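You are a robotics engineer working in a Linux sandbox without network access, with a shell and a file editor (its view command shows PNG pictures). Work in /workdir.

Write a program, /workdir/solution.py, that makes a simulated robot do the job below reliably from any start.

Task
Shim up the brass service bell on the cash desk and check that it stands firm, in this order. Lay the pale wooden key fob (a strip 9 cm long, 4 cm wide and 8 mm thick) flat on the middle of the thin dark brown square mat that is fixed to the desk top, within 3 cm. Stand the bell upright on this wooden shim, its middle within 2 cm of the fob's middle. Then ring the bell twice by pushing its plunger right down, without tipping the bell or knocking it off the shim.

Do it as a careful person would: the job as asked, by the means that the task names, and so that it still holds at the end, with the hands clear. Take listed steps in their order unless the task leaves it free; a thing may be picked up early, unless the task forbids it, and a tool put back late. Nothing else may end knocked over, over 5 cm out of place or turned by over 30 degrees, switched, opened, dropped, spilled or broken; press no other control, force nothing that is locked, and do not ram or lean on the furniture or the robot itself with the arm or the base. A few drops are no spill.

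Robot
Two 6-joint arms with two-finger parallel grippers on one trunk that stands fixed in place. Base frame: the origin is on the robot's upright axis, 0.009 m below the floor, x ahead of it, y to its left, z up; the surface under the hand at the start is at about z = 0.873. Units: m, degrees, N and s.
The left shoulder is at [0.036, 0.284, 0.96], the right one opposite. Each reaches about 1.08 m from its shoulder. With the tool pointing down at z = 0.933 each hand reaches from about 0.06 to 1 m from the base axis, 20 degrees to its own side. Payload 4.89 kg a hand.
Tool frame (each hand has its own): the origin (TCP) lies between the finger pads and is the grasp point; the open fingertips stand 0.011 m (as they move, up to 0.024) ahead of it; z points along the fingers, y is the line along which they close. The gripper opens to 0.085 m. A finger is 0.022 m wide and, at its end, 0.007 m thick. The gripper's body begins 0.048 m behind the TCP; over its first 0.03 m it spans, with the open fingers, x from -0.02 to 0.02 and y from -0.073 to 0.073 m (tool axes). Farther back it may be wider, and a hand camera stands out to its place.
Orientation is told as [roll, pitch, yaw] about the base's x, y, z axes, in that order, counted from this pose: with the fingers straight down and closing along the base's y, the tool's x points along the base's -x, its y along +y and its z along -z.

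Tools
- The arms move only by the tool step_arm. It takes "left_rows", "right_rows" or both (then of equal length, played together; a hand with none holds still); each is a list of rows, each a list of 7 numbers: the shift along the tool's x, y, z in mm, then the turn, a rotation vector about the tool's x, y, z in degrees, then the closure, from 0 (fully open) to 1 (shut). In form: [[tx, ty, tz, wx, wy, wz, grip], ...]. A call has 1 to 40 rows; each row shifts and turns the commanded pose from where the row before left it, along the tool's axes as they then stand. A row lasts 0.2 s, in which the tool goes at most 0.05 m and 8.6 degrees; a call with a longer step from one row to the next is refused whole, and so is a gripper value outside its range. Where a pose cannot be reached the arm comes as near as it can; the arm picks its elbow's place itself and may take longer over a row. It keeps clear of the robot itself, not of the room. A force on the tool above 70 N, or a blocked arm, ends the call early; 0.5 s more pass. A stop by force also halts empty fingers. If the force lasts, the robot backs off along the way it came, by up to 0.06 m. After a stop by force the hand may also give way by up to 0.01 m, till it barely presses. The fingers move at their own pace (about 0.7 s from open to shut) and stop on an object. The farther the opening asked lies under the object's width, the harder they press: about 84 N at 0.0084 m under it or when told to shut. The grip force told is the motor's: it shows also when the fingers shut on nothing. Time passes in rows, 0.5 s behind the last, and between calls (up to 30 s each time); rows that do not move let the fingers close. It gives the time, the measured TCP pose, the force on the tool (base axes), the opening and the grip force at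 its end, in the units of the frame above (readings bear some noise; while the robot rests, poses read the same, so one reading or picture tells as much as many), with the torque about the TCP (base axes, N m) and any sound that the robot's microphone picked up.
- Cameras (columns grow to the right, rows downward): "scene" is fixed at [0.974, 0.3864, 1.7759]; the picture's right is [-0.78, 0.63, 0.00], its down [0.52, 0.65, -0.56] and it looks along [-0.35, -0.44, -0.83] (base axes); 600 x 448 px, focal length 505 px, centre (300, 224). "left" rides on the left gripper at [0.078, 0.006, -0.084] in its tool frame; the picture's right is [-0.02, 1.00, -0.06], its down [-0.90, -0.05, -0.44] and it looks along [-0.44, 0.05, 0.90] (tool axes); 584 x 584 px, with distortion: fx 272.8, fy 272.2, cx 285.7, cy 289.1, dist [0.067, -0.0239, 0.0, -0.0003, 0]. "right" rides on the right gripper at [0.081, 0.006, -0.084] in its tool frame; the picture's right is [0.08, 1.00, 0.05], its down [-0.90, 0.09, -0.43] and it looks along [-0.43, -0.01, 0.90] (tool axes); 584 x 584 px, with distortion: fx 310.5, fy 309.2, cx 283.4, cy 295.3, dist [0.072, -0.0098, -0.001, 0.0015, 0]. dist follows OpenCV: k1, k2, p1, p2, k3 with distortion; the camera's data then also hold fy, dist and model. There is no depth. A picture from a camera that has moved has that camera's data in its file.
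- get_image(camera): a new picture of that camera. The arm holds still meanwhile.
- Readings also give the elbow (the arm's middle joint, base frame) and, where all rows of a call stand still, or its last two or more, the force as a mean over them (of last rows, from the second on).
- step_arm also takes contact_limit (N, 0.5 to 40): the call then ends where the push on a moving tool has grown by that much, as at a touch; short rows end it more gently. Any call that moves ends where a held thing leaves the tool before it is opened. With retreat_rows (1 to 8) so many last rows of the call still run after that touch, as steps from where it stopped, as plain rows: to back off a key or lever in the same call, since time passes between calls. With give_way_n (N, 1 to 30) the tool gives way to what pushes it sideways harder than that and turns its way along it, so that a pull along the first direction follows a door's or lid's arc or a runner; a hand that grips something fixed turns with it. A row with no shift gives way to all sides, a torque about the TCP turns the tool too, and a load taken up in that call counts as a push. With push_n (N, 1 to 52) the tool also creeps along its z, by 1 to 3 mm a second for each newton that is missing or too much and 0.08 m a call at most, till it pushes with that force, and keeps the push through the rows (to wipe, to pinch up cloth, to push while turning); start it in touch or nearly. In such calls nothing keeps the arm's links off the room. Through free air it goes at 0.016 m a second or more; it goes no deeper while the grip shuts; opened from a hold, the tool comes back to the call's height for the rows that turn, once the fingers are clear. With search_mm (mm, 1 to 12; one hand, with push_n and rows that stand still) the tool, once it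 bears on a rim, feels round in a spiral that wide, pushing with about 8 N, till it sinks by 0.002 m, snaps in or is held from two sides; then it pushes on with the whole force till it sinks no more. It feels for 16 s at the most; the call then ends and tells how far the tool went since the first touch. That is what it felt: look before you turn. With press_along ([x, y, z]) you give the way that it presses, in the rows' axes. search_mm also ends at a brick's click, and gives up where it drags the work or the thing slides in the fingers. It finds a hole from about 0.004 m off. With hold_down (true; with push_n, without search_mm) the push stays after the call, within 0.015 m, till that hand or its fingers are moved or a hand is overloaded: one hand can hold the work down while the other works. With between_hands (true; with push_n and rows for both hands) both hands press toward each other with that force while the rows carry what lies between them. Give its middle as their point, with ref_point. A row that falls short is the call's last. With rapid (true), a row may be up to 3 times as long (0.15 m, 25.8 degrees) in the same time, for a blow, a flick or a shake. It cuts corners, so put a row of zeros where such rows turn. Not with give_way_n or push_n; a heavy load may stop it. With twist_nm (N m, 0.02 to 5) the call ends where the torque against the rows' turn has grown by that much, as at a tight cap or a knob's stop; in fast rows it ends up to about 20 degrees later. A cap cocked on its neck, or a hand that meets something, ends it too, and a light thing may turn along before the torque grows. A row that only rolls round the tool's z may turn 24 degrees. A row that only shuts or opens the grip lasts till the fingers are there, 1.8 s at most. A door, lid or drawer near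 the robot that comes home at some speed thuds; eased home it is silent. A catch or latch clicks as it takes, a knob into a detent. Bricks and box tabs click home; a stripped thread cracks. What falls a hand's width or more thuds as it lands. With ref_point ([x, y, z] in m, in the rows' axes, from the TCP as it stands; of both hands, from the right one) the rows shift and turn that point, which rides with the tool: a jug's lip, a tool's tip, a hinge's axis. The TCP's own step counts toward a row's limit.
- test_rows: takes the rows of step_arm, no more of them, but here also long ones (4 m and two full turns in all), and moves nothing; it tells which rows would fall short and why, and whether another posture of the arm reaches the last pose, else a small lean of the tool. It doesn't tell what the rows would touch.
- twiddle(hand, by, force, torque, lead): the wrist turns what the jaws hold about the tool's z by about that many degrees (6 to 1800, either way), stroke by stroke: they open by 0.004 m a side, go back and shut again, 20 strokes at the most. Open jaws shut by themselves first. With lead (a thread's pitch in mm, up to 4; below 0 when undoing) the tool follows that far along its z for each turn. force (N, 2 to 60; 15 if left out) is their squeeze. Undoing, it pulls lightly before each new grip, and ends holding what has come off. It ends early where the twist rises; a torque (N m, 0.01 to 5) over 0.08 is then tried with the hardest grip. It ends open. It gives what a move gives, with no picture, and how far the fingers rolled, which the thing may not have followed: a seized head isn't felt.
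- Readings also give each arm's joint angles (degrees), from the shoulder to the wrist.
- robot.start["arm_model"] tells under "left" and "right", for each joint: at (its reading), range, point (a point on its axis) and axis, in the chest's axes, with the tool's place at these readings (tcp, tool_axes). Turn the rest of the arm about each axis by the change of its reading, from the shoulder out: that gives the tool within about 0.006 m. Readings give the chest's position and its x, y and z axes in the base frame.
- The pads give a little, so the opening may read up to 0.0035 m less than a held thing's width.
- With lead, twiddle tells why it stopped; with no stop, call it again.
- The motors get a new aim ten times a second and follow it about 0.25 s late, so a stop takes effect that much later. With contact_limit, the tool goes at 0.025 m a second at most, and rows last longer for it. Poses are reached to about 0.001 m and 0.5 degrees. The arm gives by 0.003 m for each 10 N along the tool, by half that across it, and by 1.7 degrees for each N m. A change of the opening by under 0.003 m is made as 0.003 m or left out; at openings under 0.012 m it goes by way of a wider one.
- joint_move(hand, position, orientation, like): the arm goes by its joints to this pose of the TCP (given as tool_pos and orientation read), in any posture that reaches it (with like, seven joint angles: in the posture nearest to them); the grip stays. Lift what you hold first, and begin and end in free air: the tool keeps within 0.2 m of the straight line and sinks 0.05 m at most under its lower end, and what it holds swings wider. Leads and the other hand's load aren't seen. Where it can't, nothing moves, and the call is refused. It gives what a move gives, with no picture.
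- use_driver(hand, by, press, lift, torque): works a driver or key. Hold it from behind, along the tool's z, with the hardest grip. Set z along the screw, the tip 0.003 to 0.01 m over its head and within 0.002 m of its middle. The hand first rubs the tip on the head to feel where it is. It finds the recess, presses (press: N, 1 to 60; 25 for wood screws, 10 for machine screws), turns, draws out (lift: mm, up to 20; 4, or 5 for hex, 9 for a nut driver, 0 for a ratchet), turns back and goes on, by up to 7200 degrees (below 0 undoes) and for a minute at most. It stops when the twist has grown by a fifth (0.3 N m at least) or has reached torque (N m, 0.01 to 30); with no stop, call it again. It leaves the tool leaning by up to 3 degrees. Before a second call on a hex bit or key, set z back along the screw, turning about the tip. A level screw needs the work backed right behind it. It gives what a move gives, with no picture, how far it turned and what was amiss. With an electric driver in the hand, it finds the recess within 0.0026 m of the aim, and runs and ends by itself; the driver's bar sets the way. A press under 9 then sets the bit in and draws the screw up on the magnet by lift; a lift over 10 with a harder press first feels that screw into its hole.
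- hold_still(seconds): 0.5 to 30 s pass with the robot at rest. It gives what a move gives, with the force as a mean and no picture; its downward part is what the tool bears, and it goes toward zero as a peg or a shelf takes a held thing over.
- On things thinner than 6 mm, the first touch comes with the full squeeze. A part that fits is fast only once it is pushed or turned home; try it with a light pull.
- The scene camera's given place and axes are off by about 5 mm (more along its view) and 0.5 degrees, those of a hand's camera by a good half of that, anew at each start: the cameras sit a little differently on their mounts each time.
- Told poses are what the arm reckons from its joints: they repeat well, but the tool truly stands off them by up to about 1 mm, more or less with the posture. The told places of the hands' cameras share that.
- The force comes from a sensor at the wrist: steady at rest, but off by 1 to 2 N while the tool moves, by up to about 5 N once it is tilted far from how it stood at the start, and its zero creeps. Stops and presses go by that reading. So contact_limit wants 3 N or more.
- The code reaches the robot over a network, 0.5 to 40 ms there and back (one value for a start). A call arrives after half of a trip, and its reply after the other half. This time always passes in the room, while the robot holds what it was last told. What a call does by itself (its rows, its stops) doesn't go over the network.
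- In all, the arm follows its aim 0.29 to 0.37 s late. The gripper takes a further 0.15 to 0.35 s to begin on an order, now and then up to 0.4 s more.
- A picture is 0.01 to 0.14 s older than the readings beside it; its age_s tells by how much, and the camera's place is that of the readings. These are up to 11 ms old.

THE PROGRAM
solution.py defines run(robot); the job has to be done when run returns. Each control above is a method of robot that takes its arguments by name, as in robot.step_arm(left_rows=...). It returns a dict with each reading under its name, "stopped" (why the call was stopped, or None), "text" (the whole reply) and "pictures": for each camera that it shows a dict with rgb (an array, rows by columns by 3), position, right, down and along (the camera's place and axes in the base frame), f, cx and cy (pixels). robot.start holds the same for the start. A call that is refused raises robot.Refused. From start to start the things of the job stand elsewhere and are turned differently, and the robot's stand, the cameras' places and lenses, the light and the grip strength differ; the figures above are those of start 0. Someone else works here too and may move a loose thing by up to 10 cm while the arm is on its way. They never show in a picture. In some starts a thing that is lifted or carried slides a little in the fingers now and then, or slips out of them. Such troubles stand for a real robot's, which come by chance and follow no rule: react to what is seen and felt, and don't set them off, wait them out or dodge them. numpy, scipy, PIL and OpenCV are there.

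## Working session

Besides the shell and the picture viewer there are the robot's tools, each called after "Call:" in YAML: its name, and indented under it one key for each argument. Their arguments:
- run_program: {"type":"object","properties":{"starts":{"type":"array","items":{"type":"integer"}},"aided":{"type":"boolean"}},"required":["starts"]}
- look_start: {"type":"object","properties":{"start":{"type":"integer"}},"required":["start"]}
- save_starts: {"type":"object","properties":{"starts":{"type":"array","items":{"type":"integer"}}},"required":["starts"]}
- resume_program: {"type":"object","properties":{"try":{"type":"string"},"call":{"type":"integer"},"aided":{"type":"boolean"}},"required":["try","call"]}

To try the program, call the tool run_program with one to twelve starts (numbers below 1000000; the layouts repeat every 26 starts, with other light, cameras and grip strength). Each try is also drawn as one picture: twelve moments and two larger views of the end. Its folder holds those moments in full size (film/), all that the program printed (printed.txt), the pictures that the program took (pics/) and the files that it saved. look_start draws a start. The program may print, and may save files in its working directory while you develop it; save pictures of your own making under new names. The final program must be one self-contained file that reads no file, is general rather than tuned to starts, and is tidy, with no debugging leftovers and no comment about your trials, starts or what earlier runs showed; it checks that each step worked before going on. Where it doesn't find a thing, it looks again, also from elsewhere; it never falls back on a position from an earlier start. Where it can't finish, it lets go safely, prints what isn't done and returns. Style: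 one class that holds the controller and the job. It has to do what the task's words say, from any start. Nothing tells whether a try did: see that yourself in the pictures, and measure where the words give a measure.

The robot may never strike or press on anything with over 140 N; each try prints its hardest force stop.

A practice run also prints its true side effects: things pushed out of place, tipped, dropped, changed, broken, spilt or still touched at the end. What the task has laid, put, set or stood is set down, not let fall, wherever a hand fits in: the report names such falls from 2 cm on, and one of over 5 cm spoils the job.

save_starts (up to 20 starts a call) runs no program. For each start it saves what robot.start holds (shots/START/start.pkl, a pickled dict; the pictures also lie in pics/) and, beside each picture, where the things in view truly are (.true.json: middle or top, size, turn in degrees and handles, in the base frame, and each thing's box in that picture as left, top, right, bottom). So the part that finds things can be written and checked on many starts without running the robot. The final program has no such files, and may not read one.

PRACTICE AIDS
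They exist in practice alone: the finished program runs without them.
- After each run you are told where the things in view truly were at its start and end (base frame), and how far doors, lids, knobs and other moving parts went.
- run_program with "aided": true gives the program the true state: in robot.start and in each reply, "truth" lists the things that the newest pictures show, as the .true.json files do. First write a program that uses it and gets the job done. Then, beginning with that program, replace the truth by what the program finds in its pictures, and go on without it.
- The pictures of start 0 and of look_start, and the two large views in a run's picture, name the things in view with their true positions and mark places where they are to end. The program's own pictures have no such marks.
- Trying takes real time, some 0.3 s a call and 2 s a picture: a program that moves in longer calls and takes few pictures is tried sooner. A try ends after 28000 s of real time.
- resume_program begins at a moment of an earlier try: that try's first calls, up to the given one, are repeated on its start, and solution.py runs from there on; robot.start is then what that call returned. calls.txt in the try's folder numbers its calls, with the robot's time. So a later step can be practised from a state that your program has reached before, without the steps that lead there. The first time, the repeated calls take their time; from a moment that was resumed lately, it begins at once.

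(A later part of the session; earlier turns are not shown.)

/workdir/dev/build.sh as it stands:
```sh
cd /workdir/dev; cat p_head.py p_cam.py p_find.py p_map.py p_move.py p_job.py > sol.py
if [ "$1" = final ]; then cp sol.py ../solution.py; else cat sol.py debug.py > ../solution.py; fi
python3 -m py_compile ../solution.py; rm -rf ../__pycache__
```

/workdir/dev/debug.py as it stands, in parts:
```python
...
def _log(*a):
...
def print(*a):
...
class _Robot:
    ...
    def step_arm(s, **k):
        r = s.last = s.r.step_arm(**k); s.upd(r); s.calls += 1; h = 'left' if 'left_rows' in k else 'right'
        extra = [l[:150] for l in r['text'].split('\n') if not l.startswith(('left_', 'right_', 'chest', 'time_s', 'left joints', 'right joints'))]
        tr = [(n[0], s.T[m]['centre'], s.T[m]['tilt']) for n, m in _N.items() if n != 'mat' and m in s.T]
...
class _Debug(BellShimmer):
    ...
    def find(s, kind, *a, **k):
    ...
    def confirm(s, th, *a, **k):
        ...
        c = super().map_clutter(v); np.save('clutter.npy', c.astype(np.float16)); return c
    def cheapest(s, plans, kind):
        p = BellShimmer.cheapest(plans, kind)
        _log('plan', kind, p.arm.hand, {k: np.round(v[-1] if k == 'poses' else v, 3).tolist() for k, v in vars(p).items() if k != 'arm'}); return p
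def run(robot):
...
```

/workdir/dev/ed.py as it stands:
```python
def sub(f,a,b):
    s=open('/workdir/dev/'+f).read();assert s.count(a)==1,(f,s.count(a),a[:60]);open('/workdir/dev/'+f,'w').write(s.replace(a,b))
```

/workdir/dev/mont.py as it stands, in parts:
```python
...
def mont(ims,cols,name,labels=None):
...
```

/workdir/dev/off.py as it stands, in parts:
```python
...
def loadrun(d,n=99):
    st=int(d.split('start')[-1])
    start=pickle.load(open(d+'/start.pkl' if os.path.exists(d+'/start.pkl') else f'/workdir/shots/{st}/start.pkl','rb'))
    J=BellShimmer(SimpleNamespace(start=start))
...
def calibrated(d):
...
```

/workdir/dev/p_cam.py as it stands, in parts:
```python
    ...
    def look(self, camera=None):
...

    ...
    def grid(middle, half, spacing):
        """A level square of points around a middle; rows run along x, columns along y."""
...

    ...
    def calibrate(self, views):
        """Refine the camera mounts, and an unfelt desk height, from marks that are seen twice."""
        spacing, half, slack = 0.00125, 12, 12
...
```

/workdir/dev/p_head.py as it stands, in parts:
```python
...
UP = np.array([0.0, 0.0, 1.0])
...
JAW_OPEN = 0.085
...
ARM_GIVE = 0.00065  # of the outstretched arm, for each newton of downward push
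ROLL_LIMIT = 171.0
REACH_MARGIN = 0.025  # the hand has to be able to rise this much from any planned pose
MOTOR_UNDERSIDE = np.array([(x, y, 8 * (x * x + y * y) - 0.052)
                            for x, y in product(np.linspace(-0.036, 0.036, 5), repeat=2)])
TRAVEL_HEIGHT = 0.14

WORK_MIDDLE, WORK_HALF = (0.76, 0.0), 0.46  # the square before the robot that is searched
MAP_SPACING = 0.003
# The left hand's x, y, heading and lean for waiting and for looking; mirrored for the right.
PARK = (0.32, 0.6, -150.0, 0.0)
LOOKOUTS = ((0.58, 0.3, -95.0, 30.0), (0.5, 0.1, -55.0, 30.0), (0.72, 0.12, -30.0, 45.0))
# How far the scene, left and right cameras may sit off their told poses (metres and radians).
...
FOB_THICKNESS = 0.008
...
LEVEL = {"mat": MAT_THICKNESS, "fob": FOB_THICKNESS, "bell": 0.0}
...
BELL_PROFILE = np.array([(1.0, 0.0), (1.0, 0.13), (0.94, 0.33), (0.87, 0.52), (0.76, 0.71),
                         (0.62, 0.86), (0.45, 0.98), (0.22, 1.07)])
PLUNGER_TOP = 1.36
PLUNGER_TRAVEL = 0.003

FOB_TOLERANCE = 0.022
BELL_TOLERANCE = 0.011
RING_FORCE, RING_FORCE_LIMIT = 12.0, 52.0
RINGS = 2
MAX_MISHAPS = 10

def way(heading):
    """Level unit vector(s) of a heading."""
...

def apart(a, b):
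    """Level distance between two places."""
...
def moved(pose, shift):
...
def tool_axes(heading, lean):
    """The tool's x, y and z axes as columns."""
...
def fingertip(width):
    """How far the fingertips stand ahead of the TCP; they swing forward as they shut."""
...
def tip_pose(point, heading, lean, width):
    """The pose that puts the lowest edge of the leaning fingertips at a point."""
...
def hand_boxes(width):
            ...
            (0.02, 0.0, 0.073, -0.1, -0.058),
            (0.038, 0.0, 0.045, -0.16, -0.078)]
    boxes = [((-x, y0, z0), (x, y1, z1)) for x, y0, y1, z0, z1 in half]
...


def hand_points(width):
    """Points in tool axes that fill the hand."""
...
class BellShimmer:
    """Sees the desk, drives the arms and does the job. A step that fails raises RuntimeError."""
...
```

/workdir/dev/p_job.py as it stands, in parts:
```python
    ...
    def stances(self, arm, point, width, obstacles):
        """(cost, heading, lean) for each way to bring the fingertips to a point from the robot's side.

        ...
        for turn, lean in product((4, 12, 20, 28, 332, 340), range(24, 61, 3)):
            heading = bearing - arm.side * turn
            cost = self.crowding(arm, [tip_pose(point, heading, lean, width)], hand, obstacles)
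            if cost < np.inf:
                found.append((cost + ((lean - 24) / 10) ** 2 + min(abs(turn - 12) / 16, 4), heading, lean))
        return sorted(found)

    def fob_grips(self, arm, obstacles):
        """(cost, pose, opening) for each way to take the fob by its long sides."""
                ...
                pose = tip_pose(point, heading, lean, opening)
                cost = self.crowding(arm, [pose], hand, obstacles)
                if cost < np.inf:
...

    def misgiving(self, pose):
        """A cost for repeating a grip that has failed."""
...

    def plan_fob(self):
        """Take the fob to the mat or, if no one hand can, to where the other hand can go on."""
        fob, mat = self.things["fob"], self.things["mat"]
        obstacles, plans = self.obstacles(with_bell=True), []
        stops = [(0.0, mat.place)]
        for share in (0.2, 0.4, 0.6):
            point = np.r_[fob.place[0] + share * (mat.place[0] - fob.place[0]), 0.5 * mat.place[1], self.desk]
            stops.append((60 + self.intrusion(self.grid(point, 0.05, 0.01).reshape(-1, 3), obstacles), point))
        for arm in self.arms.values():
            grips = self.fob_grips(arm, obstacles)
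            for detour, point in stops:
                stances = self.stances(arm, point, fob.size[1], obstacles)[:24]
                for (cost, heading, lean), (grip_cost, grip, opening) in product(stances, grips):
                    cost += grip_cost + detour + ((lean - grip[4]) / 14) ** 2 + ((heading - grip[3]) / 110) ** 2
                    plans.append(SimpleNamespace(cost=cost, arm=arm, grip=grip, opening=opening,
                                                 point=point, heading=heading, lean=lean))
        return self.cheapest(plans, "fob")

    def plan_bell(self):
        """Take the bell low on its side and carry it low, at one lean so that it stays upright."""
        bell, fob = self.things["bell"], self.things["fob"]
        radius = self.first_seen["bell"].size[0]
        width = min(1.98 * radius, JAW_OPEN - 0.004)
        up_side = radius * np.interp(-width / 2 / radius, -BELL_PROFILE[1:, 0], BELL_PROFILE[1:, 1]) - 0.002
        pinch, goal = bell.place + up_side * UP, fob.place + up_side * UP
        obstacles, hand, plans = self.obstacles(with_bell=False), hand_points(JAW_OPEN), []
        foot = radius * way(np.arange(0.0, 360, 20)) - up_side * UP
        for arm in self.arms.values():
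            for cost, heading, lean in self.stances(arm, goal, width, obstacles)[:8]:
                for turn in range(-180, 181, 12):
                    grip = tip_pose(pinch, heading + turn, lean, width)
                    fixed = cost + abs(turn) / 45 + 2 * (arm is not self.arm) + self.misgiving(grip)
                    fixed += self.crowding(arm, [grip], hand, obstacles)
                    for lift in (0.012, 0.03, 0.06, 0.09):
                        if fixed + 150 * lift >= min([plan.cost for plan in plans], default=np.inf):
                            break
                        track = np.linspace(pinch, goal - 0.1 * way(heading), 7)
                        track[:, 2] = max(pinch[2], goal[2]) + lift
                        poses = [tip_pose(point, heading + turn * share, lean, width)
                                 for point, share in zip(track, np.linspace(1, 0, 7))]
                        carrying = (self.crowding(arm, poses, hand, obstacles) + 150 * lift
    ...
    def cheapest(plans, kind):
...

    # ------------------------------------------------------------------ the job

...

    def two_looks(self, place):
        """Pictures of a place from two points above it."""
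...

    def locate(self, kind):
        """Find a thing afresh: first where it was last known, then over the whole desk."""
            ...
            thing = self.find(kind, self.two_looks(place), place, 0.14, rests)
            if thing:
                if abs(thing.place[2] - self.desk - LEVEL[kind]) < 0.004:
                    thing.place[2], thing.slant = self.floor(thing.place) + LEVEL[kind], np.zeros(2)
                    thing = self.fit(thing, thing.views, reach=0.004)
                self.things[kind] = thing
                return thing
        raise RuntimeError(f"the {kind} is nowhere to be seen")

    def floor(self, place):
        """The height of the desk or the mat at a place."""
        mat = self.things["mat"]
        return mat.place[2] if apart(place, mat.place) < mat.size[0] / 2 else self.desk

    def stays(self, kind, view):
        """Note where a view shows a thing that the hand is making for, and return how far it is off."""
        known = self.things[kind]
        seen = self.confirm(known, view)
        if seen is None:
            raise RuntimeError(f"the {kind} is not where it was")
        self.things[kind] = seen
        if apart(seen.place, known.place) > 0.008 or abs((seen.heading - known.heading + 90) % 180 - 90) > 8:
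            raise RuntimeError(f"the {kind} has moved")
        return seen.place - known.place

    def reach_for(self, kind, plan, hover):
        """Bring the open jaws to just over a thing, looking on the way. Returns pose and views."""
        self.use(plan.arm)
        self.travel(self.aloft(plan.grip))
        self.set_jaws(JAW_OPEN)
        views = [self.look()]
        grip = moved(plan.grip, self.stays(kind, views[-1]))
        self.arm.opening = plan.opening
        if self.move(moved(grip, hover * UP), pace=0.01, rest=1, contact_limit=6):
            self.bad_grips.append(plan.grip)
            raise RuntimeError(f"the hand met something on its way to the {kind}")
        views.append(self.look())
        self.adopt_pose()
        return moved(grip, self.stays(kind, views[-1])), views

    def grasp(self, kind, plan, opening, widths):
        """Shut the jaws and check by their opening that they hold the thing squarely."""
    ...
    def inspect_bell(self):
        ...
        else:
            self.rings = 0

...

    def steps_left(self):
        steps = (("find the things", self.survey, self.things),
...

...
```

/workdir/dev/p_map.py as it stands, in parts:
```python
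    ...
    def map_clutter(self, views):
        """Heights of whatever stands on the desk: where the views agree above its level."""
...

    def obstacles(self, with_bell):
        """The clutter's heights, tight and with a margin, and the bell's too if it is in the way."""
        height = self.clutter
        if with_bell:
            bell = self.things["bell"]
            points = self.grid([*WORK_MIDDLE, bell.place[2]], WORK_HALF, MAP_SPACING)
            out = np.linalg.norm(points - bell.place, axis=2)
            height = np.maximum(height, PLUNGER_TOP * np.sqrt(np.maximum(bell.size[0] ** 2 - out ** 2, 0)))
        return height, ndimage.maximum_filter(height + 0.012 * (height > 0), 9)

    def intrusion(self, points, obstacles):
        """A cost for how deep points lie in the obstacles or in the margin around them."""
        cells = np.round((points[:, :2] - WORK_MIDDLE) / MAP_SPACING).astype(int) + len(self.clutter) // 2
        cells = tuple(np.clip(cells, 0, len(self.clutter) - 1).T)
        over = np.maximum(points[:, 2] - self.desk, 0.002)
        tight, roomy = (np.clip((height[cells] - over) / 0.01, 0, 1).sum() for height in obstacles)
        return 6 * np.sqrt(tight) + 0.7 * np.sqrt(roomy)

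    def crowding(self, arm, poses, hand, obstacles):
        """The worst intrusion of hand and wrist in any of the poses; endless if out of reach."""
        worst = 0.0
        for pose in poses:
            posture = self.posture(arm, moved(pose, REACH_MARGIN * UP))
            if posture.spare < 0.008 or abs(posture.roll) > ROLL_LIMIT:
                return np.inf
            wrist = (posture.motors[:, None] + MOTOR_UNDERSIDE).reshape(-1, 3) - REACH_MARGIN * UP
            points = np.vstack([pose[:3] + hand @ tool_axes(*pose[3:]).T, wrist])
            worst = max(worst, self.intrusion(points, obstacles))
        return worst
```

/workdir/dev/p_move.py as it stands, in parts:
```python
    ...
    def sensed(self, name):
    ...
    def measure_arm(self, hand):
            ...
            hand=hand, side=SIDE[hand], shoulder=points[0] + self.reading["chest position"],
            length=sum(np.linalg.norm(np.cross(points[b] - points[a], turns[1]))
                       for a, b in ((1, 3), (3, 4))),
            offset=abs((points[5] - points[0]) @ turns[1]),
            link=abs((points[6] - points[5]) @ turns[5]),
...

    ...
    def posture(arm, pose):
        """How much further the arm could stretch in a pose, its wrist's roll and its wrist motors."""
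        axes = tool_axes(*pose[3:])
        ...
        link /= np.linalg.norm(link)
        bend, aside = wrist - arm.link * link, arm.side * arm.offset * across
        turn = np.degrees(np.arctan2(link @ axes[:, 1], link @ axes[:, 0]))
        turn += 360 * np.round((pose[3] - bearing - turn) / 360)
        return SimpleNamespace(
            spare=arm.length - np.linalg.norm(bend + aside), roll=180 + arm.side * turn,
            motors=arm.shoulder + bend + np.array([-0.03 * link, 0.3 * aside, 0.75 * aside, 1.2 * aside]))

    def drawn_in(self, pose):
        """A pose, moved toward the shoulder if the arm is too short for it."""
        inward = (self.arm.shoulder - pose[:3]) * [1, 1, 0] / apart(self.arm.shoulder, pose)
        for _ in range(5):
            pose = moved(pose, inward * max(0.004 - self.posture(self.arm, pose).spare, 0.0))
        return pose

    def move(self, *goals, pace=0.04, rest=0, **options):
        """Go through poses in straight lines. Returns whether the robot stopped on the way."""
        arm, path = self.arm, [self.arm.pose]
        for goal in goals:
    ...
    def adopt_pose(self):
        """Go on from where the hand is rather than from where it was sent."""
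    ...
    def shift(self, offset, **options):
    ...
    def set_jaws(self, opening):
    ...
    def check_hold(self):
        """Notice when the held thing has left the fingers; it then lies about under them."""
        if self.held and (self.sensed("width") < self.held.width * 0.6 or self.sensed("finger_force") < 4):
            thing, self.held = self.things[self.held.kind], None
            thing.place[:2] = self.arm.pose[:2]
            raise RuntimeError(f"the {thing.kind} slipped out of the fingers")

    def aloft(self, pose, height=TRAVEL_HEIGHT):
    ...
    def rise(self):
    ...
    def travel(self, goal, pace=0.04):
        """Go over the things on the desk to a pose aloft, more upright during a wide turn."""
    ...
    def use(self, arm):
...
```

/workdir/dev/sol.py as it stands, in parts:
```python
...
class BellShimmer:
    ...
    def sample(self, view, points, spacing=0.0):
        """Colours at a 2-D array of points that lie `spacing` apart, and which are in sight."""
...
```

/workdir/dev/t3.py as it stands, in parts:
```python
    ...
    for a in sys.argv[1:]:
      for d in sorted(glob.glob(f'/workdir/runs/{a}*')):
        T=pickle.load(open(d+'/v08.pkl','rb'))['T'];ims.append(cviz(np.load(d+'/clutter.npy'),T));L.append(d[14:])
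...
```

View /workdir/dev/show.png

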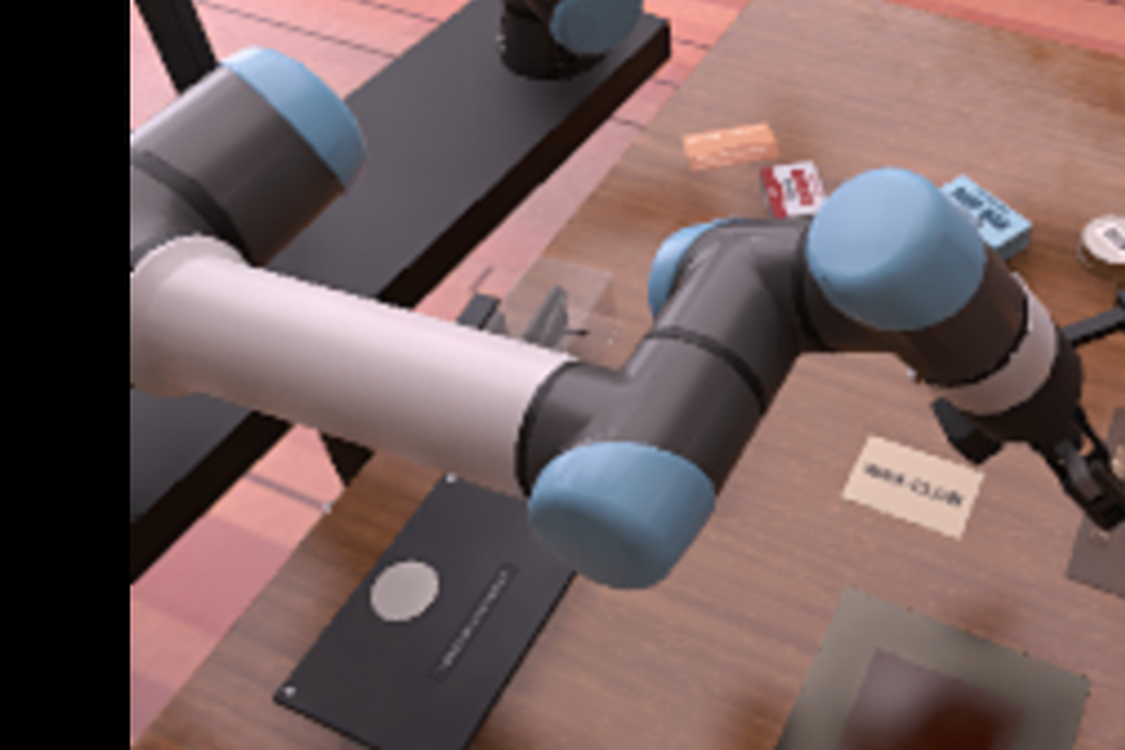

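```bash
cd /workdir/dev; grep -c "MOTOR_UNDERSIDE" p_head.py p_map.py; grep -c "def route" p_*.py; grep -n "feel_desk\|desk_felt\|dumb" p_*.py
```

```text
p_head.py:1
p_map.py:1
p_cam.py:0
p_find.py:0
p_head.py:0
p_job.py:0
p_map.py:0
p_move.py:0
p_cam.py:98:            self.desk = points[0, 0, 2] + (0.0 if self.desk_felt else 0.01 * values[0])
p_head.py:124:        self.desk_felt = False
p_head.py:131:        self.rings = self.dumb_strokes = 0
p_job.py:115:    def feel_desk(self, height, close_views):
p_job.py:117:        self.desk, self.desk_felt = height, True
p_job.py:211:        if touched and not self.desk_felt and fob.place[2] < self.desk + FOB_THICKNESS + 0.001:
p_job.py:212:            self.feel_desk(self.desk + above, views)
```

```bash
cd /workdir/dev; mkdir -p bak1; cp p_*.py bak1/; python3 - <<'E'
from ed import sub
# ---- head
sub('p_head.py','''REACH_MARGIN = 0.025  # the hand has to be able to rise this much from any planned pose
MOTOR_UNDERSIDE = np.array([(x, y, 8 * (x * x + y * y) - 0.052)
                            for x, y in product(np.linspace(-0.036, 0.036, 5), repeat=2)])
TRAVEL_HEIGHT = 0.14
''','''SPARE_REACH = 0.012  # never used up, so that the elbow stays bent and high
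BALL_UNDERSIDE = np.array([(x, y, 0.4 * (x * x + y * y) - 1)
                           for x, y in product(np.linspace(-0.8, 0.8, 6), repeat=2)])
TRAVEL_HEIGHT = 0.14
CARRY_HEIGHT = 0.023  # low, so that a slip does no harm
''')
sub('p_head.py','''MAP_SPACING = 0.003
''','''MAP_SPACING = 0.003
# Margins around the clutter: how wide, how high, and what it costs to enter them.
MARGINS = ((0.0, 0.0, 6.0), (0.012, 0.01, 1.4), (0.024, 0.018, 0.3))
''')
sub('p_head.py','(0.038, 0.0, 0.045, -0.16, -0.078)','(0.044, 0.0, 0.046, -0.18, -0.078)')
sub('p_head.py','        self.desk_felt = False\n','')
sub('p_head.py','self.rings = self.dumb_strokes = 0','self.rings = 0')
sub('p_head.py','FOB_TOLERANCE = 0.022','FOB_TOLERANCE = 0.024')
sub('p_head.py','MAX_MISHAPS = 10','MAX_MISHAPS = 24')
# ---- cam
sub('p_cam.py','(0.0 if self.desk_felt else 0.01 * values[0])','0.01 * values[0]')
sub('p_cam.py','Refine the camera mounts, and an unfelt desk height, from','Refine the camera mounts and the desk\'s height from')
# ---- map
s=open('p_map.py').read();s=s[:s.index('    def obstacles(')]+'''    def obstacles(self, with_bell):
        """The clutter's heights within each margin, and the bell's too if it is in the way."""
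        height = self.clutter
        if with_bell:
            bell = self.things["bell"]
            points = self.grid([*WORK_MIDDLE, bell.place[2]], WORK_HALF, MAP_SPACING)
            out = np.linalg.norm(points - bell.place, axis=2)
            height = np.maximum(height, PLUNGER_TOP * np.sqrt(np.maximum(bell.size[0] ** 2 - out ** 2, 0)))
        return np.array([ndimage.maximum_filter(height + over * (height > 0), 2 * round(wide / MAP_SPACING) + 1)
                         for wide, over, _ in MARGINS])

    def depths(self, points, obstacles):
        """How deep points lie in the obstacles (or under the desk's top), for each margin."""
        cells = np.round((points[:, :2] - WORK_MIDDLE) / MAP_SPACING).astype(int) + len(self.clutter) // 2
        rows, cols = np.clip(cells, 0, len(self.clutter) - 1).T
        return obstacles[:, rows, cols] - np.maximum(points[:, 2] - self.desk, 0.002)

    def intrusion(self, points, obstacles):
        """A cost for how many of the points lie in the obstacles or in their margins."""
        inside = np.clip(self.depths(points, obstacles) / 0.01, 0, 1).sum(1)
        return np.sqrt(inside) @ [cost for *_, cost in MARGINS]

    def crowding(self, arm, pose, hand, obstacles):
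        """The intrusion of hand and arm in a pose; endless if the hand can't take it and rise from it."""
        risen = self.posture(arm, moved(pose, CARRY_HEIGHT * UP))
        if risen.spare < SPARE_REACH + 0.004 or abs(risen.roll) > ROLL_LIMIT:
            return np.inf
        points = [pose[:3] + hand @ tool_axes(*pose[3:]).T, self.posture(arm, pose).underside]
        return self.intrusion(np.vstack(points), obstacles)
'''
s=s.replace(" (or under the desk's top)","")
open('p_map.py','w').write(s)
# ---- move
sub('p_move.py','''            length=sum(np.linalg.norm(np.cross(points[b] - points[a], turns[1]))
                       for a, b in ((1, 3), (3, 4))),
''','''            upper=np.linalg.norm(np.cross(points[3] - points[1], turns[1])),
            fore=np.linalg.norm(np.cross(points[4] - points[3], turns[1])),
''')
sub('p_move.py',"its wrist's roll and its wrist motors.","its wrist's roll, and its underside.")
s=open('p_move.py').read()
a=s.index('        bend, aside =');b=s.index('    def drawn_in')
s=s[:a]+'''        turn = np.degrees(np.arctan2(link @ axes[:, 1], link @ axes[:, 0]))
        turn += 360 * np.round((pose[3] - bearing - turn) / 360)
        inward = -arm.side * arm.offset * across
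        end = wrist - arm.link * link - inward  # of the forearm
        span = np.linalg.norm(end)
        cosine = min((arm.upper ** 2 + span ** 2 - arm.fore ** 2) / (2 * arm.upper * span), 1.0)
        elbow = arm.upper * (cosine * end + np.sqrt(1 - cosine ** 2) * np.cross(end, across)) / span
        balls = ([(elbow + k * inward, 0.085) for k in (0.0, 0.6, 1.15)]
                 + [(elbow + k * (end - elbow), 0.055) for k in (0.3, 0.55, 0.8)]
                 + [(end + k * inward, 0.055) for k in (-0.2, 0.25, 0.7)]
                 + [(end + inward - 0.03 * link, 0.055)])
        return SimpleNamespace(
            spare=arm.upper + arm.fore - span, roll=180 + arm.side * turn,
            underside=arm.shoulder + np.vstack([at + radius * BALL_UNDERSIDE for at, radius in balls]))

'''+s[b:]
open('p_move.py','w').write(s)
sub('p_move.py','max(0.004 - self.posture','max(SPARE_REACH - self.posture')
sub('p_move.py','''        """Notice when the held thing has left the fingers; it then lies about under them."""
        if self.held and (self.sensed("width") < self.held.width * 0.6 or self.sensed("finger_force") < 4):
            thing, self.held = self.things[self.held.kind], None
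            thing.place[:2] = self.arm.pose[:2]
            raise RuntimeError(f"the {thing.kind} slipped out of the fingers")
''','''        """Notice when the held thing has left the fingers, and open them lest they catch it askew."""
        held = self.held
        if held and (self.sensed("width") < held.width - 0.006 or self.sensed("finger_force") < 4):
            self.held, self.things[held.kind].place[:2] = None, self.arm.pose[:2]
            self.set_jaws(min(held.width + 0.012, JAW_OPEN))
            raise RuntimeError(f"the {held.kind} slipped out of the fingers")
''')
# ---- job
s=open('p_job.py').read()
a=s.index('    def plan_fob');b=s.index('    # ------------------------------------------------------------------ the job')
s=s[:a]+'''    def plan_fob(self):
        """Take the fob to the mat or, if no one hand can, to where the other hand can go on."""
        fob, mat = self.things["fob"], self.things["mat"]
        obstacles, plans = self.obstacles(with_bell=True), []
        stops = [(0.0, mat.place)]
        for share in (0.2, 0.4, 0.6):
            point = np.r_[fob.place[0] + share * (mat.place[0] - fob.place[0]), 0.5 * mat.place[1], self.desk]
            stops.append((60 + self.intrusion(self.grid(point, 0.05, 0.01).reshape(-1, 3), obstacles), point))
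        for arm in self.arms.values():
            grips = self.fob_grips(arm, obstacles)
            for detour, point in stops:
                stances = self.stances(arm, point, fob.size[1], obstacles)[:24]
                for (cost, goal), (grip_cost, grip, opening) in product(stances, grips):
                    cost += grip_cost + detour + (((goal - grip)[3:] / [110, 16]) ** 2).sum()
                    plans.append(SimpleNamespace(cost=cost, arm=arm, grip=grip, opening=opening, goal=goal))
        footprint = np.array(list(product(np.linspace(-0.5, 0.5, 7), (-0.5, 0, 0.5)))) * fob.size
        footprint = footprint @ way(fob.heading + np.array([0.0, 90.0])) - FOB_THICKNESS * UP
        return self.best_routed(plans, fob, footprint, obstacles)

    def plan_bell(self):
        """Take the bell low on its side to just short of the fob, at one lean so that it stays upright."""
        bell, fob = self.things["bell"], self.things["fob"]
        radius = self.first_seen["bell"].size[0]
        width = min(1.98 * radius, JAW_OPEN - 0.004)
        up_side = radius * np.interp(-width / 2 / radius, -BELL_PROFILE[1:, 0], BELL_PROFILE[1:, 1]) - 0.002
        obstacles, hand, plans = self.obstacles(with_bell=False), hand_points(JAW_OPEN), []
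        for arm in self.arms.values():
            for cost, stance in self.stances(arm, fob.place + up_side * UP, width, obstacles)[:8]:
                for turn in range(-180, 181, 12):
                    grip = tip_pose(bell.place + up_side * UP, stance[3] + turn, stance[4], width)
                    extra = abs(turn) / 45 + 2 * (arm is not self.arm) + self.misgiving(grip)
                    plans.append(SimpleNamespace(
                        cost=cost + extra + self.crowding(arm, grip, hand, obstacles), arm=arm, grip=grip,
                        opening=JAW_OPEN, goal=moved(stance, -0.1 * way(stance[3]))))
        footprint = np.vstack([share * radius * way(np.arange(0.0, 360, 20)) for share in (0.5, 1.0)])
        return self.best_routed(plans, bell, footprint, obstacles)

    def best_routed(self, plans, thing, footprint, obstacles):
        """The cheapest plan for which there is a route."""
        for plan in sorted(plans, key=lambda plan: plan.cost)[:30]:
            if plan.cost < np.inf:
                load = (thing.place + footprint - plan.grip[:3]) @ tool_axes(*plan.grip[3:])
                plan.route = self.route(plan, load, obstacles)
                if plan.route is not None:
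                    return plan
        raise RuntimeError(f"no hand can take the {thing.kind} to its place")

    def route(self, plan, load, obstacles):
        """Poses that carry a load (points in tool axes) low, and round the clutter rather than over it."""
        change, hand = plan.goal - plan.grip, np.vstack([hand_points(plan.opening), load])
        shares = np.linspace(0, 1, int(max(np.linalg.norm(change[:3]) / 0.02, abs(change[3]) / 8)) + 2)
        best, best_cost = None, np.inf
        for bow, bend, haste in product(np.linspace(-0.3, 0.3, 9), (-0.1, 0.0, 0.1), (1.1, 2.5)):
            aside = bow * np.sin(np.pi * shares) + bend * np.sin(2 * np.pi * shares)
            poses = plan.grip + np.c_[np.outer(shares, change[:3]) + np.outer(aside, np.cross(UP, change[:3])),
                                      np.outer(np.minimum(haste * shares, 1), change[3:])]
            points = [pose[:3] + hand @ tool_axes(*pose[3:]).T for pose in poses]
            lifts = ndimage.maximum_filter1d([
                max(self.depths(at, obstacles)[1].max() + 0.005, self.desk + CARRY_HEIGHT - at[:, 2].min(), 0.012)
                for at in points], 3)
            poses[:, 2] += lifts
            steps = np.linalg.norm(np.gradient(poses[:, :3], axis=0), axis=1)
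            cost = steps @ [1 + 60 * lift + 0.5 * self.intrusion(at + lift * UP, obstacles)
                            + 0.1 * self.intrusion(at[-len(load):], obstacles) for at, lift in zip(points, lifts)]
            if cost < best_cost and all(self.posture(plan.arm, pose).spare > SPARE_REACH for pose in poses):
                best, best_cost = poses, cost
        return best

'''+s[b:]
a=s.index('    def feel_desk');b=s.index('    def two_looks')
s=s[:a]+s[b:]
a=s.index('            if thing:\n                if abs(');b=s.index('    def steps_left')
s=s[:a]+'''            if thing:
                self.things[kind] = self.settled(thing)
                return self.things[kind]
        raise RuntimeError(f"the {kind} is nowhere to be seen")

    def settled(self, thing):
        """A thing fitted anew as resting flat on the desk, mat or fob, if it is about that high."""
        mat, fob = self.things["mat"], self.things["fob"]
        floor = mat.place[2] if apart(thing.place, mat.place) < mat.size[0] / 2 else self.desk
        if thing.kind == "bell" and apart(thing.place, fob.place) < fob.size[1] / 2:
            floor = fob.place[2]
        level = floor + LEVEL[thing.kind]
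        if thing.place[2] > level + (0.005 if thing.kind == "fob" else 0.009):
            return thing
        flat = self.make_thing(thing.kind, [*thing.place[:2], level], thing.heading, thing.size)
        return self.fit(flat, thing.views, reach=0.005)

    def stays(self, kind):
        """Look where a thing is that the hand is making for, and return how far it is off."""
        known = self.things[kind]
        seen = self.confirm(known, self.look())
        if seen is None:
            raise RuntimeError(f"the {kind} is not where it was")
        self.things[kind] = seen
        if apart(seen.place, known.place) > 0.008 or abs((seen.heading - known.heading + 90) % 180 - 90) > 8:
            raise RuntimeError(f"the {kind} has moved")
        return seen.place - known.place

    def reach_for(self, kind, plan, hover):
        """Bring the open jaws to just over a thing, looking on the way. Returns the corrected grip."""
        self.use(plan.arm)
        self.travel(self.aloft(plan.grip))
        self.set_jaws(JAW_OPEN)
        grip = moved(plan.grip, self.stays(kind))
        self.set_jaws(plan.opening)
        if self.move(moved(grip, hover * UP), pace=0.01, rest=1, contact_limit=5):
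            self.bad_grips.append(plan.grip)
            raise RuntimeError(f"the hand met something on its way to the {kind}")
        self.adopt_pose()
        return moved(grip, self.stays(kind))

    def lower_jaws(self, kind, grip, beyond):
        """Let the open fingers down beside a thing, feeling for what is under them."""
        self.move(moved(grip, -beyond * UP), pace=0.002, rest=1, contact_limit=4)
        if self.sensed("tool_pos")[2] > grip[2] + min(0.0035 + 0.001 * len(self.bad_grips), 0.008):
            self.bad_grips.append(grip)
            raise RuntimeError(f"the fingers did not get down beside the {kind}")

    def grasp(self, kind, plan, width, squeeze):
        """Shut the jaws and check by their opening that they hold the thing squarely."""
        self.set_jaws(width - squeeze)
        opening = float(self.sensed("width"))
        if abs(opening - width) > 0.8 * squeeze or self.sensed("finger_force") < 4:
            self.bad_grips.append(plan.grip)
            self.set_jaws(plan.opening)
            raise RuntimeError(f"the jaws did not get the {kind}")
        self.held = SimpleNamespace(kind=kind, width=opening)

    def release(self):
        """Open the jaws and draw them off what they have set down."""
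        width, self.held = self.held.width, None
        self.set_jaws(min(width + 0.025, JAW_OPEN))
        self.shift(0.02 * UP - 0.015 * self.arm.axes[:, 2], pace=0.01)

    def lay_fob(self):
        plan, width = self.plan_fob(), self.first_seen["fob"].size[1]
        grip = self.reach_for("fob", plan, 0.025)
        self.lower_jaws("fob", grip, 0.008)
        swing = (fingertip(width) - fingertip(plan.opening)) * np.cos(np.radians(grip[4]))
        self.shift((swing + 0.0008) * UP)
        self.grasp("fob", plan, width, 0.006)

        fob = self.things["fob"]
        pinch = self.arm.pose[:3] - tip_pose(np.zeros(3), *grip[3:], width)[:3]
        goal = moved(plan.goal, way(plan.goal[3]) * ((pinch - fob.place) @ way(grip[3])))
        self.move(plan.route[0], pace=0.015)
        self.move(*plan.route[1:], np.r_[goal[:2], plan.route[-1][2:]], pace=0.025, rest=1)
        self.move(moved(goal, -0.008 * UP), pace=0.003, contact_limit=5)
        if self.arm.pose[2] > goal[2] + 0.005:
            # It has touched with one end first; pressed on, it pivots flat between the pads.
            self.move(moved(goal, -0.03 * UP), pace=0.003, contact_limit=24)
        fob.place[:2] = self.arm.pose[:2]
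        self.release()
        self.fob_laid = self.lies_right(self.locate("fob"))
        if not self.fob_laid:
            raise RuntimeError("the fob does not lie on the middle of the mat yet")

    def lies_right(self, fob):
        mat = self.things["mat"]
        return fob.place[2] < mat.place[2] + FOB_THICKNESS + 0.001 and apart(fob.place, mat.place) < FOB_TOLERANCE

    def stand_bell(self):
        plan = self.plan_bell()
        self.lower_jaws("bell", self.reach_for("bell", plan, 0.04), 0.0)
        self.stays("bell")
        self.grasp("bell", plan, min(1.93 * self.first_seen["bell"].size[0], JAW_OPEN - 0.005), 0.01)
        bell = self.things["bell"]
        in_hand = bell.place - self.sensed("tool_pos")
        in_hand = Rotation.from_euler("z", (plan.goal - plan.grip)[3], degrees=True).apply(in_hand)

        self.move(plan.route[0], pace=0.008)
        self.move(*plan.route[1:], pace=0.022, rest=1)
        fob = self.confirm(self.things["fob"], self.look())
        if fob is None or not self.lies_right(fob):
            farthest = np.argmax([apart(pose, self.things["mat"].place) for pose in plan.route])
            self.fob_laid = False
            self.move(*plan.route[farthest:][::-1], pace=0.022)
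            raise RuntimeError("the fob is no longer seen on the middle of the mat")
        self.things["fob"] = fob

        self.shift((fob.place - self.sensed("tool_pos") - in_hand) * [1, 1, 0], pace=0.02, rest=1)
        bell.place = self.sensed("tool_pos") + in_hand
        seen = self.confirm(bell, self.look()) or bell
        self.shift((fob.place - seen.place) * [1, 1, 0], pace=0.005)
        if not self.shift(UP * (fob.place[2] - bell.place[2] - 0.014), pace=0.002, contact_limit=5):
            raise RuntimeError("the bell did not come to rest on the fob")
        self.release()
        self.bell_stood = self.stands_right(self.locate("bell"))
        if not self.bell_stood:
            raise RuntimeError("the bell does not stand on the middle of the fob yet")

    def stands_right(self, bell):
        fob = self.things["fob"]
        return bell.place[2] < fob.place[2] + 0.001 and apart(bell.place, fob.place) < BELL_TOLERANCE

    def ring_bell(self):
        """Ring with the shut fingertips, and see afterwards that the bell has stayed on the shim."""
        top = self.things["bell"].place + PLUNGER_TOP * self.first_seen["bell"].size[0] * UP
        stances = self.stances(self.arm, top, 0.0, self.obstacles(with_bell=False))
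        if not stances:
            raise RuntimeError("the plunger is out of reach")
        touch = stances[0][1]
        self.travel(self.aloft(touch))
        self.move(moved(touch, 0.03 * UP), pace=0.02, rest=1)
        touch = moved(touch, self.stays("bell"))
        self.set_jaws(0.0)
        while self.rings < RINGS:
            self.move(moved(touch, 0.008 * UP), pace=0.008, rest=1)
            self.adopt_pose()
            rang = self.push_plunger(touch)
            self.rings += rang
            self.move(moved(touch, 0.015 * UP), pace=0.008)
            if not rang:
                raise RuntimeError("the bell did not ring")
        if not self.stands_right(self.locate("bell")):
            raise RuntimeError("the bell has left the shim")

    def push_plunger(self, touch):
        """One stroke, deepened until the bell has sounded and the plunger gives no further."""
        idle, bottom = self.sensed("force")[2], moved(touch, -PLUNGER_TRAVEL * UP)
        self.move(bottom, moved(bottom, -RING_FORCE * ARM_GIVE * UP), pace=0.003, rest=2)
        heard = "click" in self.reading["text"]
        for _ in range(12):
            height = self.sensed("tool_pos")[2]
            self.shift(-5 * ARM_GIVE * UP, rest=2)
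            heard = heard or "click" in self.reading["text"]
            force, sank = self.sensed("force")[2] - idle, height - self.sensed("tool_pos")[2]
            if heard and force > RING_FORCE and sank < 0.0005:
                return True
            if force > RING_FORCE_LIMIT or height < bottom[2] - 0.007:
                break
        return heard

    def recover(self):
        """Set down what is held, get the hand clear and see anew how things stand.

        What has slipped never counts as placed, wherever it has landed.
        """
        self.let_go()
        if not self.things:
            return
        if self.fob_laid:
            bell = self.locate("bell")
            if self.bell_stood and self.stands_right(bell):
                return
            self.bell_stood, self.rings = False, 0
            if apart(bell.place, self.things["fob"].place) < 0.1:
                return  # the bell hides the fob, which is checked once the bell is lifted
        self.fob_laid = self.lies_right(self.locate("fob")) and self.fob_laid

    def let_go(self):
        if self.held:
            self.things[self.held.kind].place[:2] = self.arm.pose[:2]
            self.move(self.aloft(self.arm.pose, 0.0), pace=0.004, contact_limit=5)
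            self.release()
        if self.things:
            self.rise()

'''+s[b:]
open('p_job.py','w').write(s)
sub('p_job.py','"""(cost, heading, lean) for each way to bring','"""(cost, pose) for each way to bring')
sub('p_job.py','''            heading = bearing - arm.side * turn
            cost = self.crowding(arm, [tip_pose(point, heading, lean, width)], hand, obstacles)
''','''            pose = tip_pose(point, bearing - arm.side * turn, lean, width)
            cost = self.crowding(arm, pose, hand, obstacles)
''')
sub('p_job.py','''/ 16, 4), heading, lean))
        return sorted(found)''','''/ 16, 4), pose))
        return sorted(found, key=lambda stance: stance[0])''')
sub('p_job.py','self.crowding(arm, [pose], hand','self.crowding(arm, pose, hand')
sub('debug.py','''    def cheapest(s, plans, kind):
        p = BellShimmer.cheapest(plans, kind)
        _log('plan', kind, p.arm.hand, {k: np.round(v[-1] if k == 'poses' else v, 3).tolist() for k, v in vars(p).items() if k != 'arm'}); return p''','''    def best_routed(s, plans, thing, *a):
        p = super().best_routed(plans, thing, *a)
        _log('plan', thing.kind, p.arm.hand, f'cost {p.cost:.1f}', 'grip', p.grip[3:].round(), 'goal', p.goal[3:].round(), 'open', round(p.opening, 3), 'lift', ((p.route[::2, 2] - p.grip[2]) * 1000).astype(int)); return p''')
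sub('debug.py',"""'time_s', 'left joints', 'right joints'))]""","""'time_s', 'left joints', 'right joints', 'hardest'))]""")
E
cat > t6.py <<'E'
from off import *
from t3 import cviz
np.set_printoptions(precision=3)
ims=[];L=[]
ds=sum([sorted(glob.glob('/workdir/runs/'+a)) for a in sys.argv[1:]],[])
for d in ds:
    J,V=calibrated(d);vs=V[3:12] if os.path.exists(d+'/start.pkl') else V[1:8]
    J.first_seen={k:J.find(k,vs) for k in LEVEL};J.things={k:J.make_thing(k,t.place,t.heading,t.size) for k,t in J.first_seen.items()}
    J.clutter=J.map_clutter(vs);t=time.time();p=J.plan_fob();t1=time.time();J.arm=p.arm
    J.things['fob'].place=J.things['mat'].place+UP*.008;b=J.plan_bell()
    im=cviz(J.clutter,vs[-1].T).copy()
    out=[]
    for q,col in((p,(255,200,0)),(b,(255,0,255))):
        out+=['|',q.arm.hand,f'{q.cost:.1f}',q.grip[3:].round(),q.goal[3:].round(),round(q.opening,3),((q.route[::2,2]-q.grip[2])*100).round().astype(int)]
        px=(((q.route[:,:2]-WORK_MIDDLE)/MAP_SPACING+len(J.clutter)//2+.5)*3-60)[:,::-1].astype(np.int32);cv2.polylines(im,[px],False,col,2)
    print(d.split('start')[-1],f'{t1-t:.1f} {time.time()-t1:.1f}',*out);ims.append(cv2.resize(im,None,fx=.6,fy=.6,interpolation=cv2.INTER_AREA));L.append(d[14:])
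mont(ims,min(4,len(ims)),'show.png',L)
E
sh build.sh; python3 t6.py '007*' '005_start[3568]' '005_start1[0-9]'
```

```text
0 0.8 0.3 | right 1.0 [36. 30.] [39. 27.] 0.058 [3 4 4 4 4 5 6 6 6 5 3 3 3] | left 3.3 [-96.  24.] [-36.  24.] 0.085 [2 2 2 2 2 2]
1 0.8 0.3 | right 8.0 [352.  36.] [360.  27.] 0.061 [7 7 7 5 3 3 3 3 3 3 3 3 3 3] | right 6.8 [104.  30.] [32. 30.] 0.085 [3 3 2 2 2 2]
13 0.8 0.2 | right 15.0 [191.  24.] [25. 45.] 0.063 [4 9 7 4 3 3 3 3 4 4 4 4 4 4] | right 12.5 [73. 48.] [25. 48.] 0.085 [3 2 2 2 2]
7 0.7 0.2 | left 8.4 [-125.   24.] [-33.  45.] 0.059 [2 5 4 3 4 4 4 5 5 5 4 4 4] | left 5.5 [-37.  45.] [-25.  45.] 0.085 [2 2 2 2 2]
3 0.7 0.2 | right 12.3 [42.  6.] [38. 30.] 0.058 [8 9 8 8 4 3 3 4 4 4 4 4] | right 0.8 [38. 33.] [38. 33.] 0.085 [2 2 2 2]
5 0.7 0.2 | left 3.7 [-117.   30.] [-23.  27.] 0.049 [2 3 3 3 4 4 4 3 3 3 3 3 3] | left 1.1 [-59.  24.] [-23.  24.] 0.085 [3 3 3 2 2]
6 0.8 0.3 | left 8.6 [-133.    0.] [-29.  24.] 0.049 [3 3 3 3 3 5 7 7 7 6 4 4 4] | left 1.9 [-101.   24.] [-29.  24.] 0.085 [3 3 3 3 2 2]
8 0.7 0.3 | left 6.3 [-136.   12.] [-30.  24.] 0.058 [7 7 7 3 3 4 3 3 3 3 3 3 3] | left 3.3 [-126.   27.] [-30.  27.] 0.085 [2 2 2 2 2 2 2]
10 0.7 0.3 | right 8.7 [168.   6.] [33. 30.] 0.062 [8 8 8 8 5 5 5 4 4 4 5 5 5 5] | right 7.1 [117.  30.] [33. 30.] 0.085 [3 3 3 2 2 2]
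12 0.8 0.3 | left 10.6 [-122.   24.] [-35.  27.] 0.06 [7 2 2 4 5 5 2 2 2 2 2 2 2] | left 0.1 [-35.  27.] [-35.  27.] 0.085 [2 2 2 2 2]
14 0.8 0.3 | left 0.9 [-118.   18.] [-32.  24.] 0.06 [2 2 3 3 3 3 3 3 3 3 3 3 3] | left 0.7 [-32.  24.] [-32.  24.] 0.085 [2 2 2 2 2]
15 0.8 0.4 | left 6.6 [-137.    0.] [-27.  24.] 0.059 [9 9 9 9 8 8 6 5 4 4 5 5 5] | left 3.5 [-183.   24.] [-27.  24.] 0.085 [2 2 2 2 2 2 2 2 2 2 2]
```

View /workdir/dev/show.png

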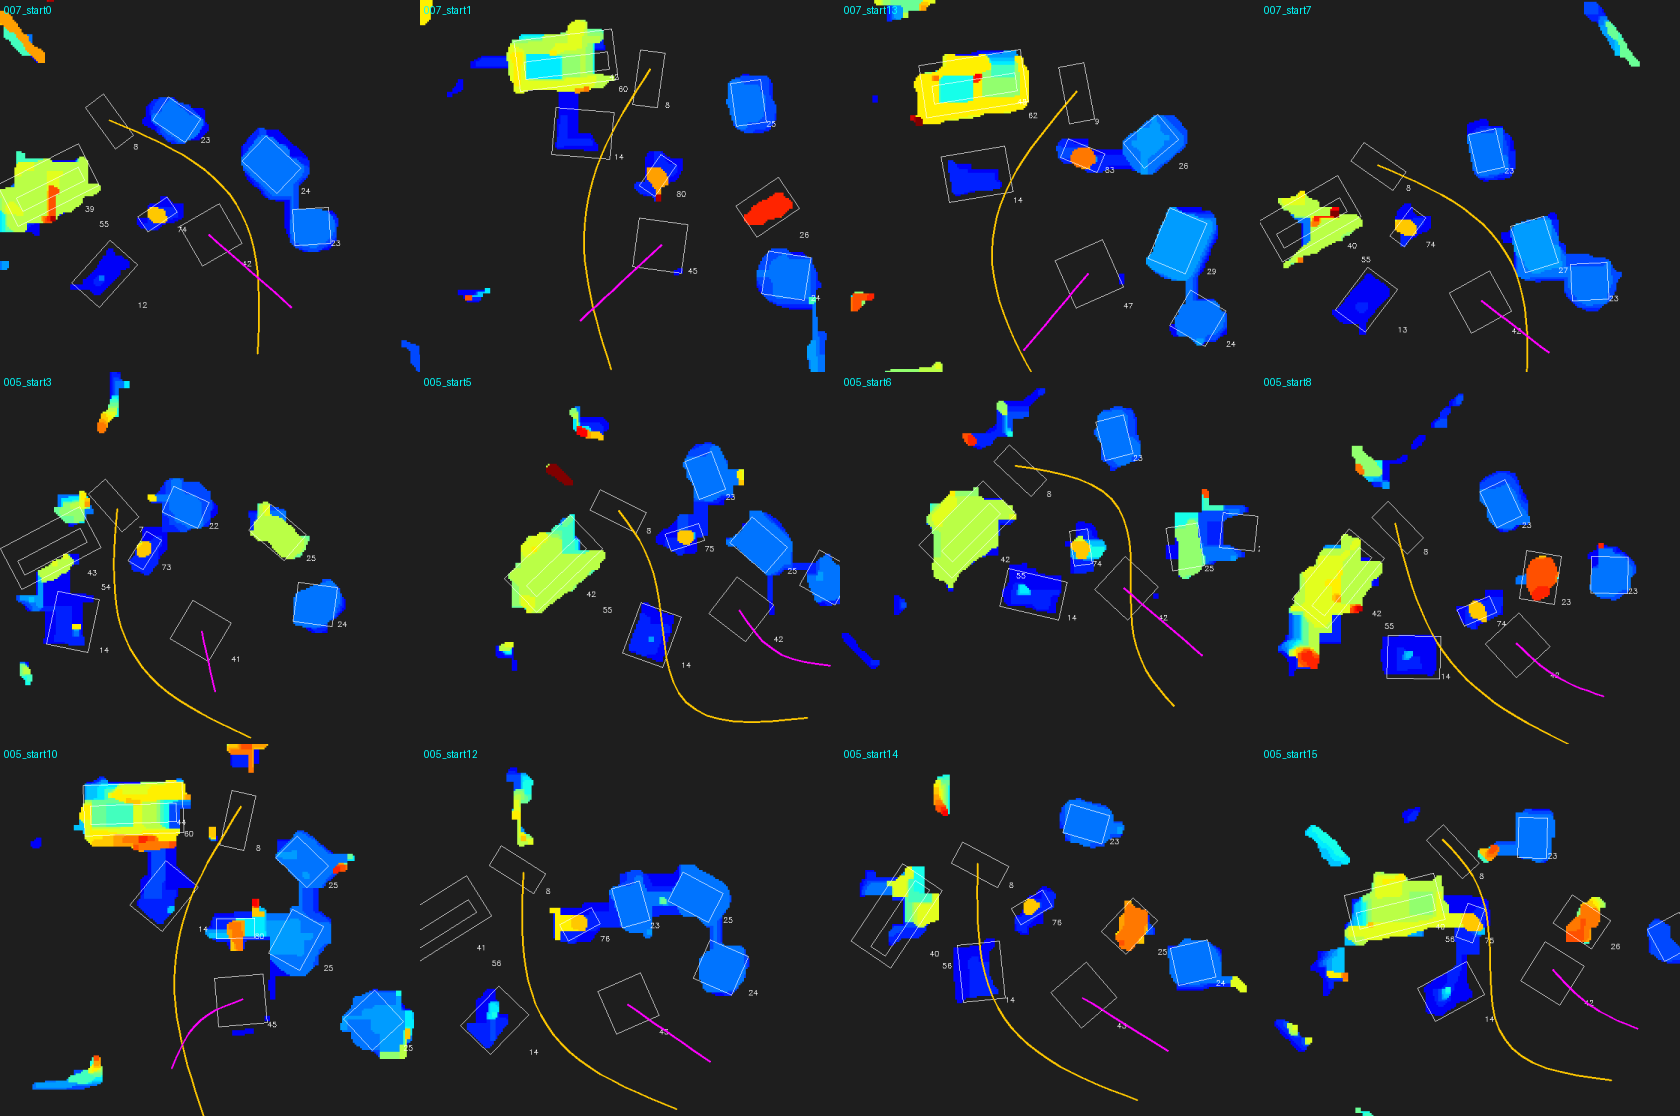

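```bash
cd /workdir/dev; cat > t9.py <<'E'
from off import *
ims=[]
for a in ('007_start7','005_start12','005_start3'):
    d='/workdir/runs/'+a;J,V=calibrated(d);vs=V[3:12] if os.path.exists(d+'/start.pkl') else V[1:8]
    T=vs[-1].T['security case'];p=[*T['centre'][:2],T['foot_top_z'][1]+.005]
    row=[]
    for v in vs:
        c,s=J.sample(v,J.grid(p,.13,.0014),.0014);row.append(np.clip((np.exp(c)-12)*(s[...,None]),0,255).astype(np.uint8))
    ims+=row+[row[0]*0]*(9-len(row))
mont(ims,9,'show.png')
E
python3 t9.py
```

```text
(no output)
```

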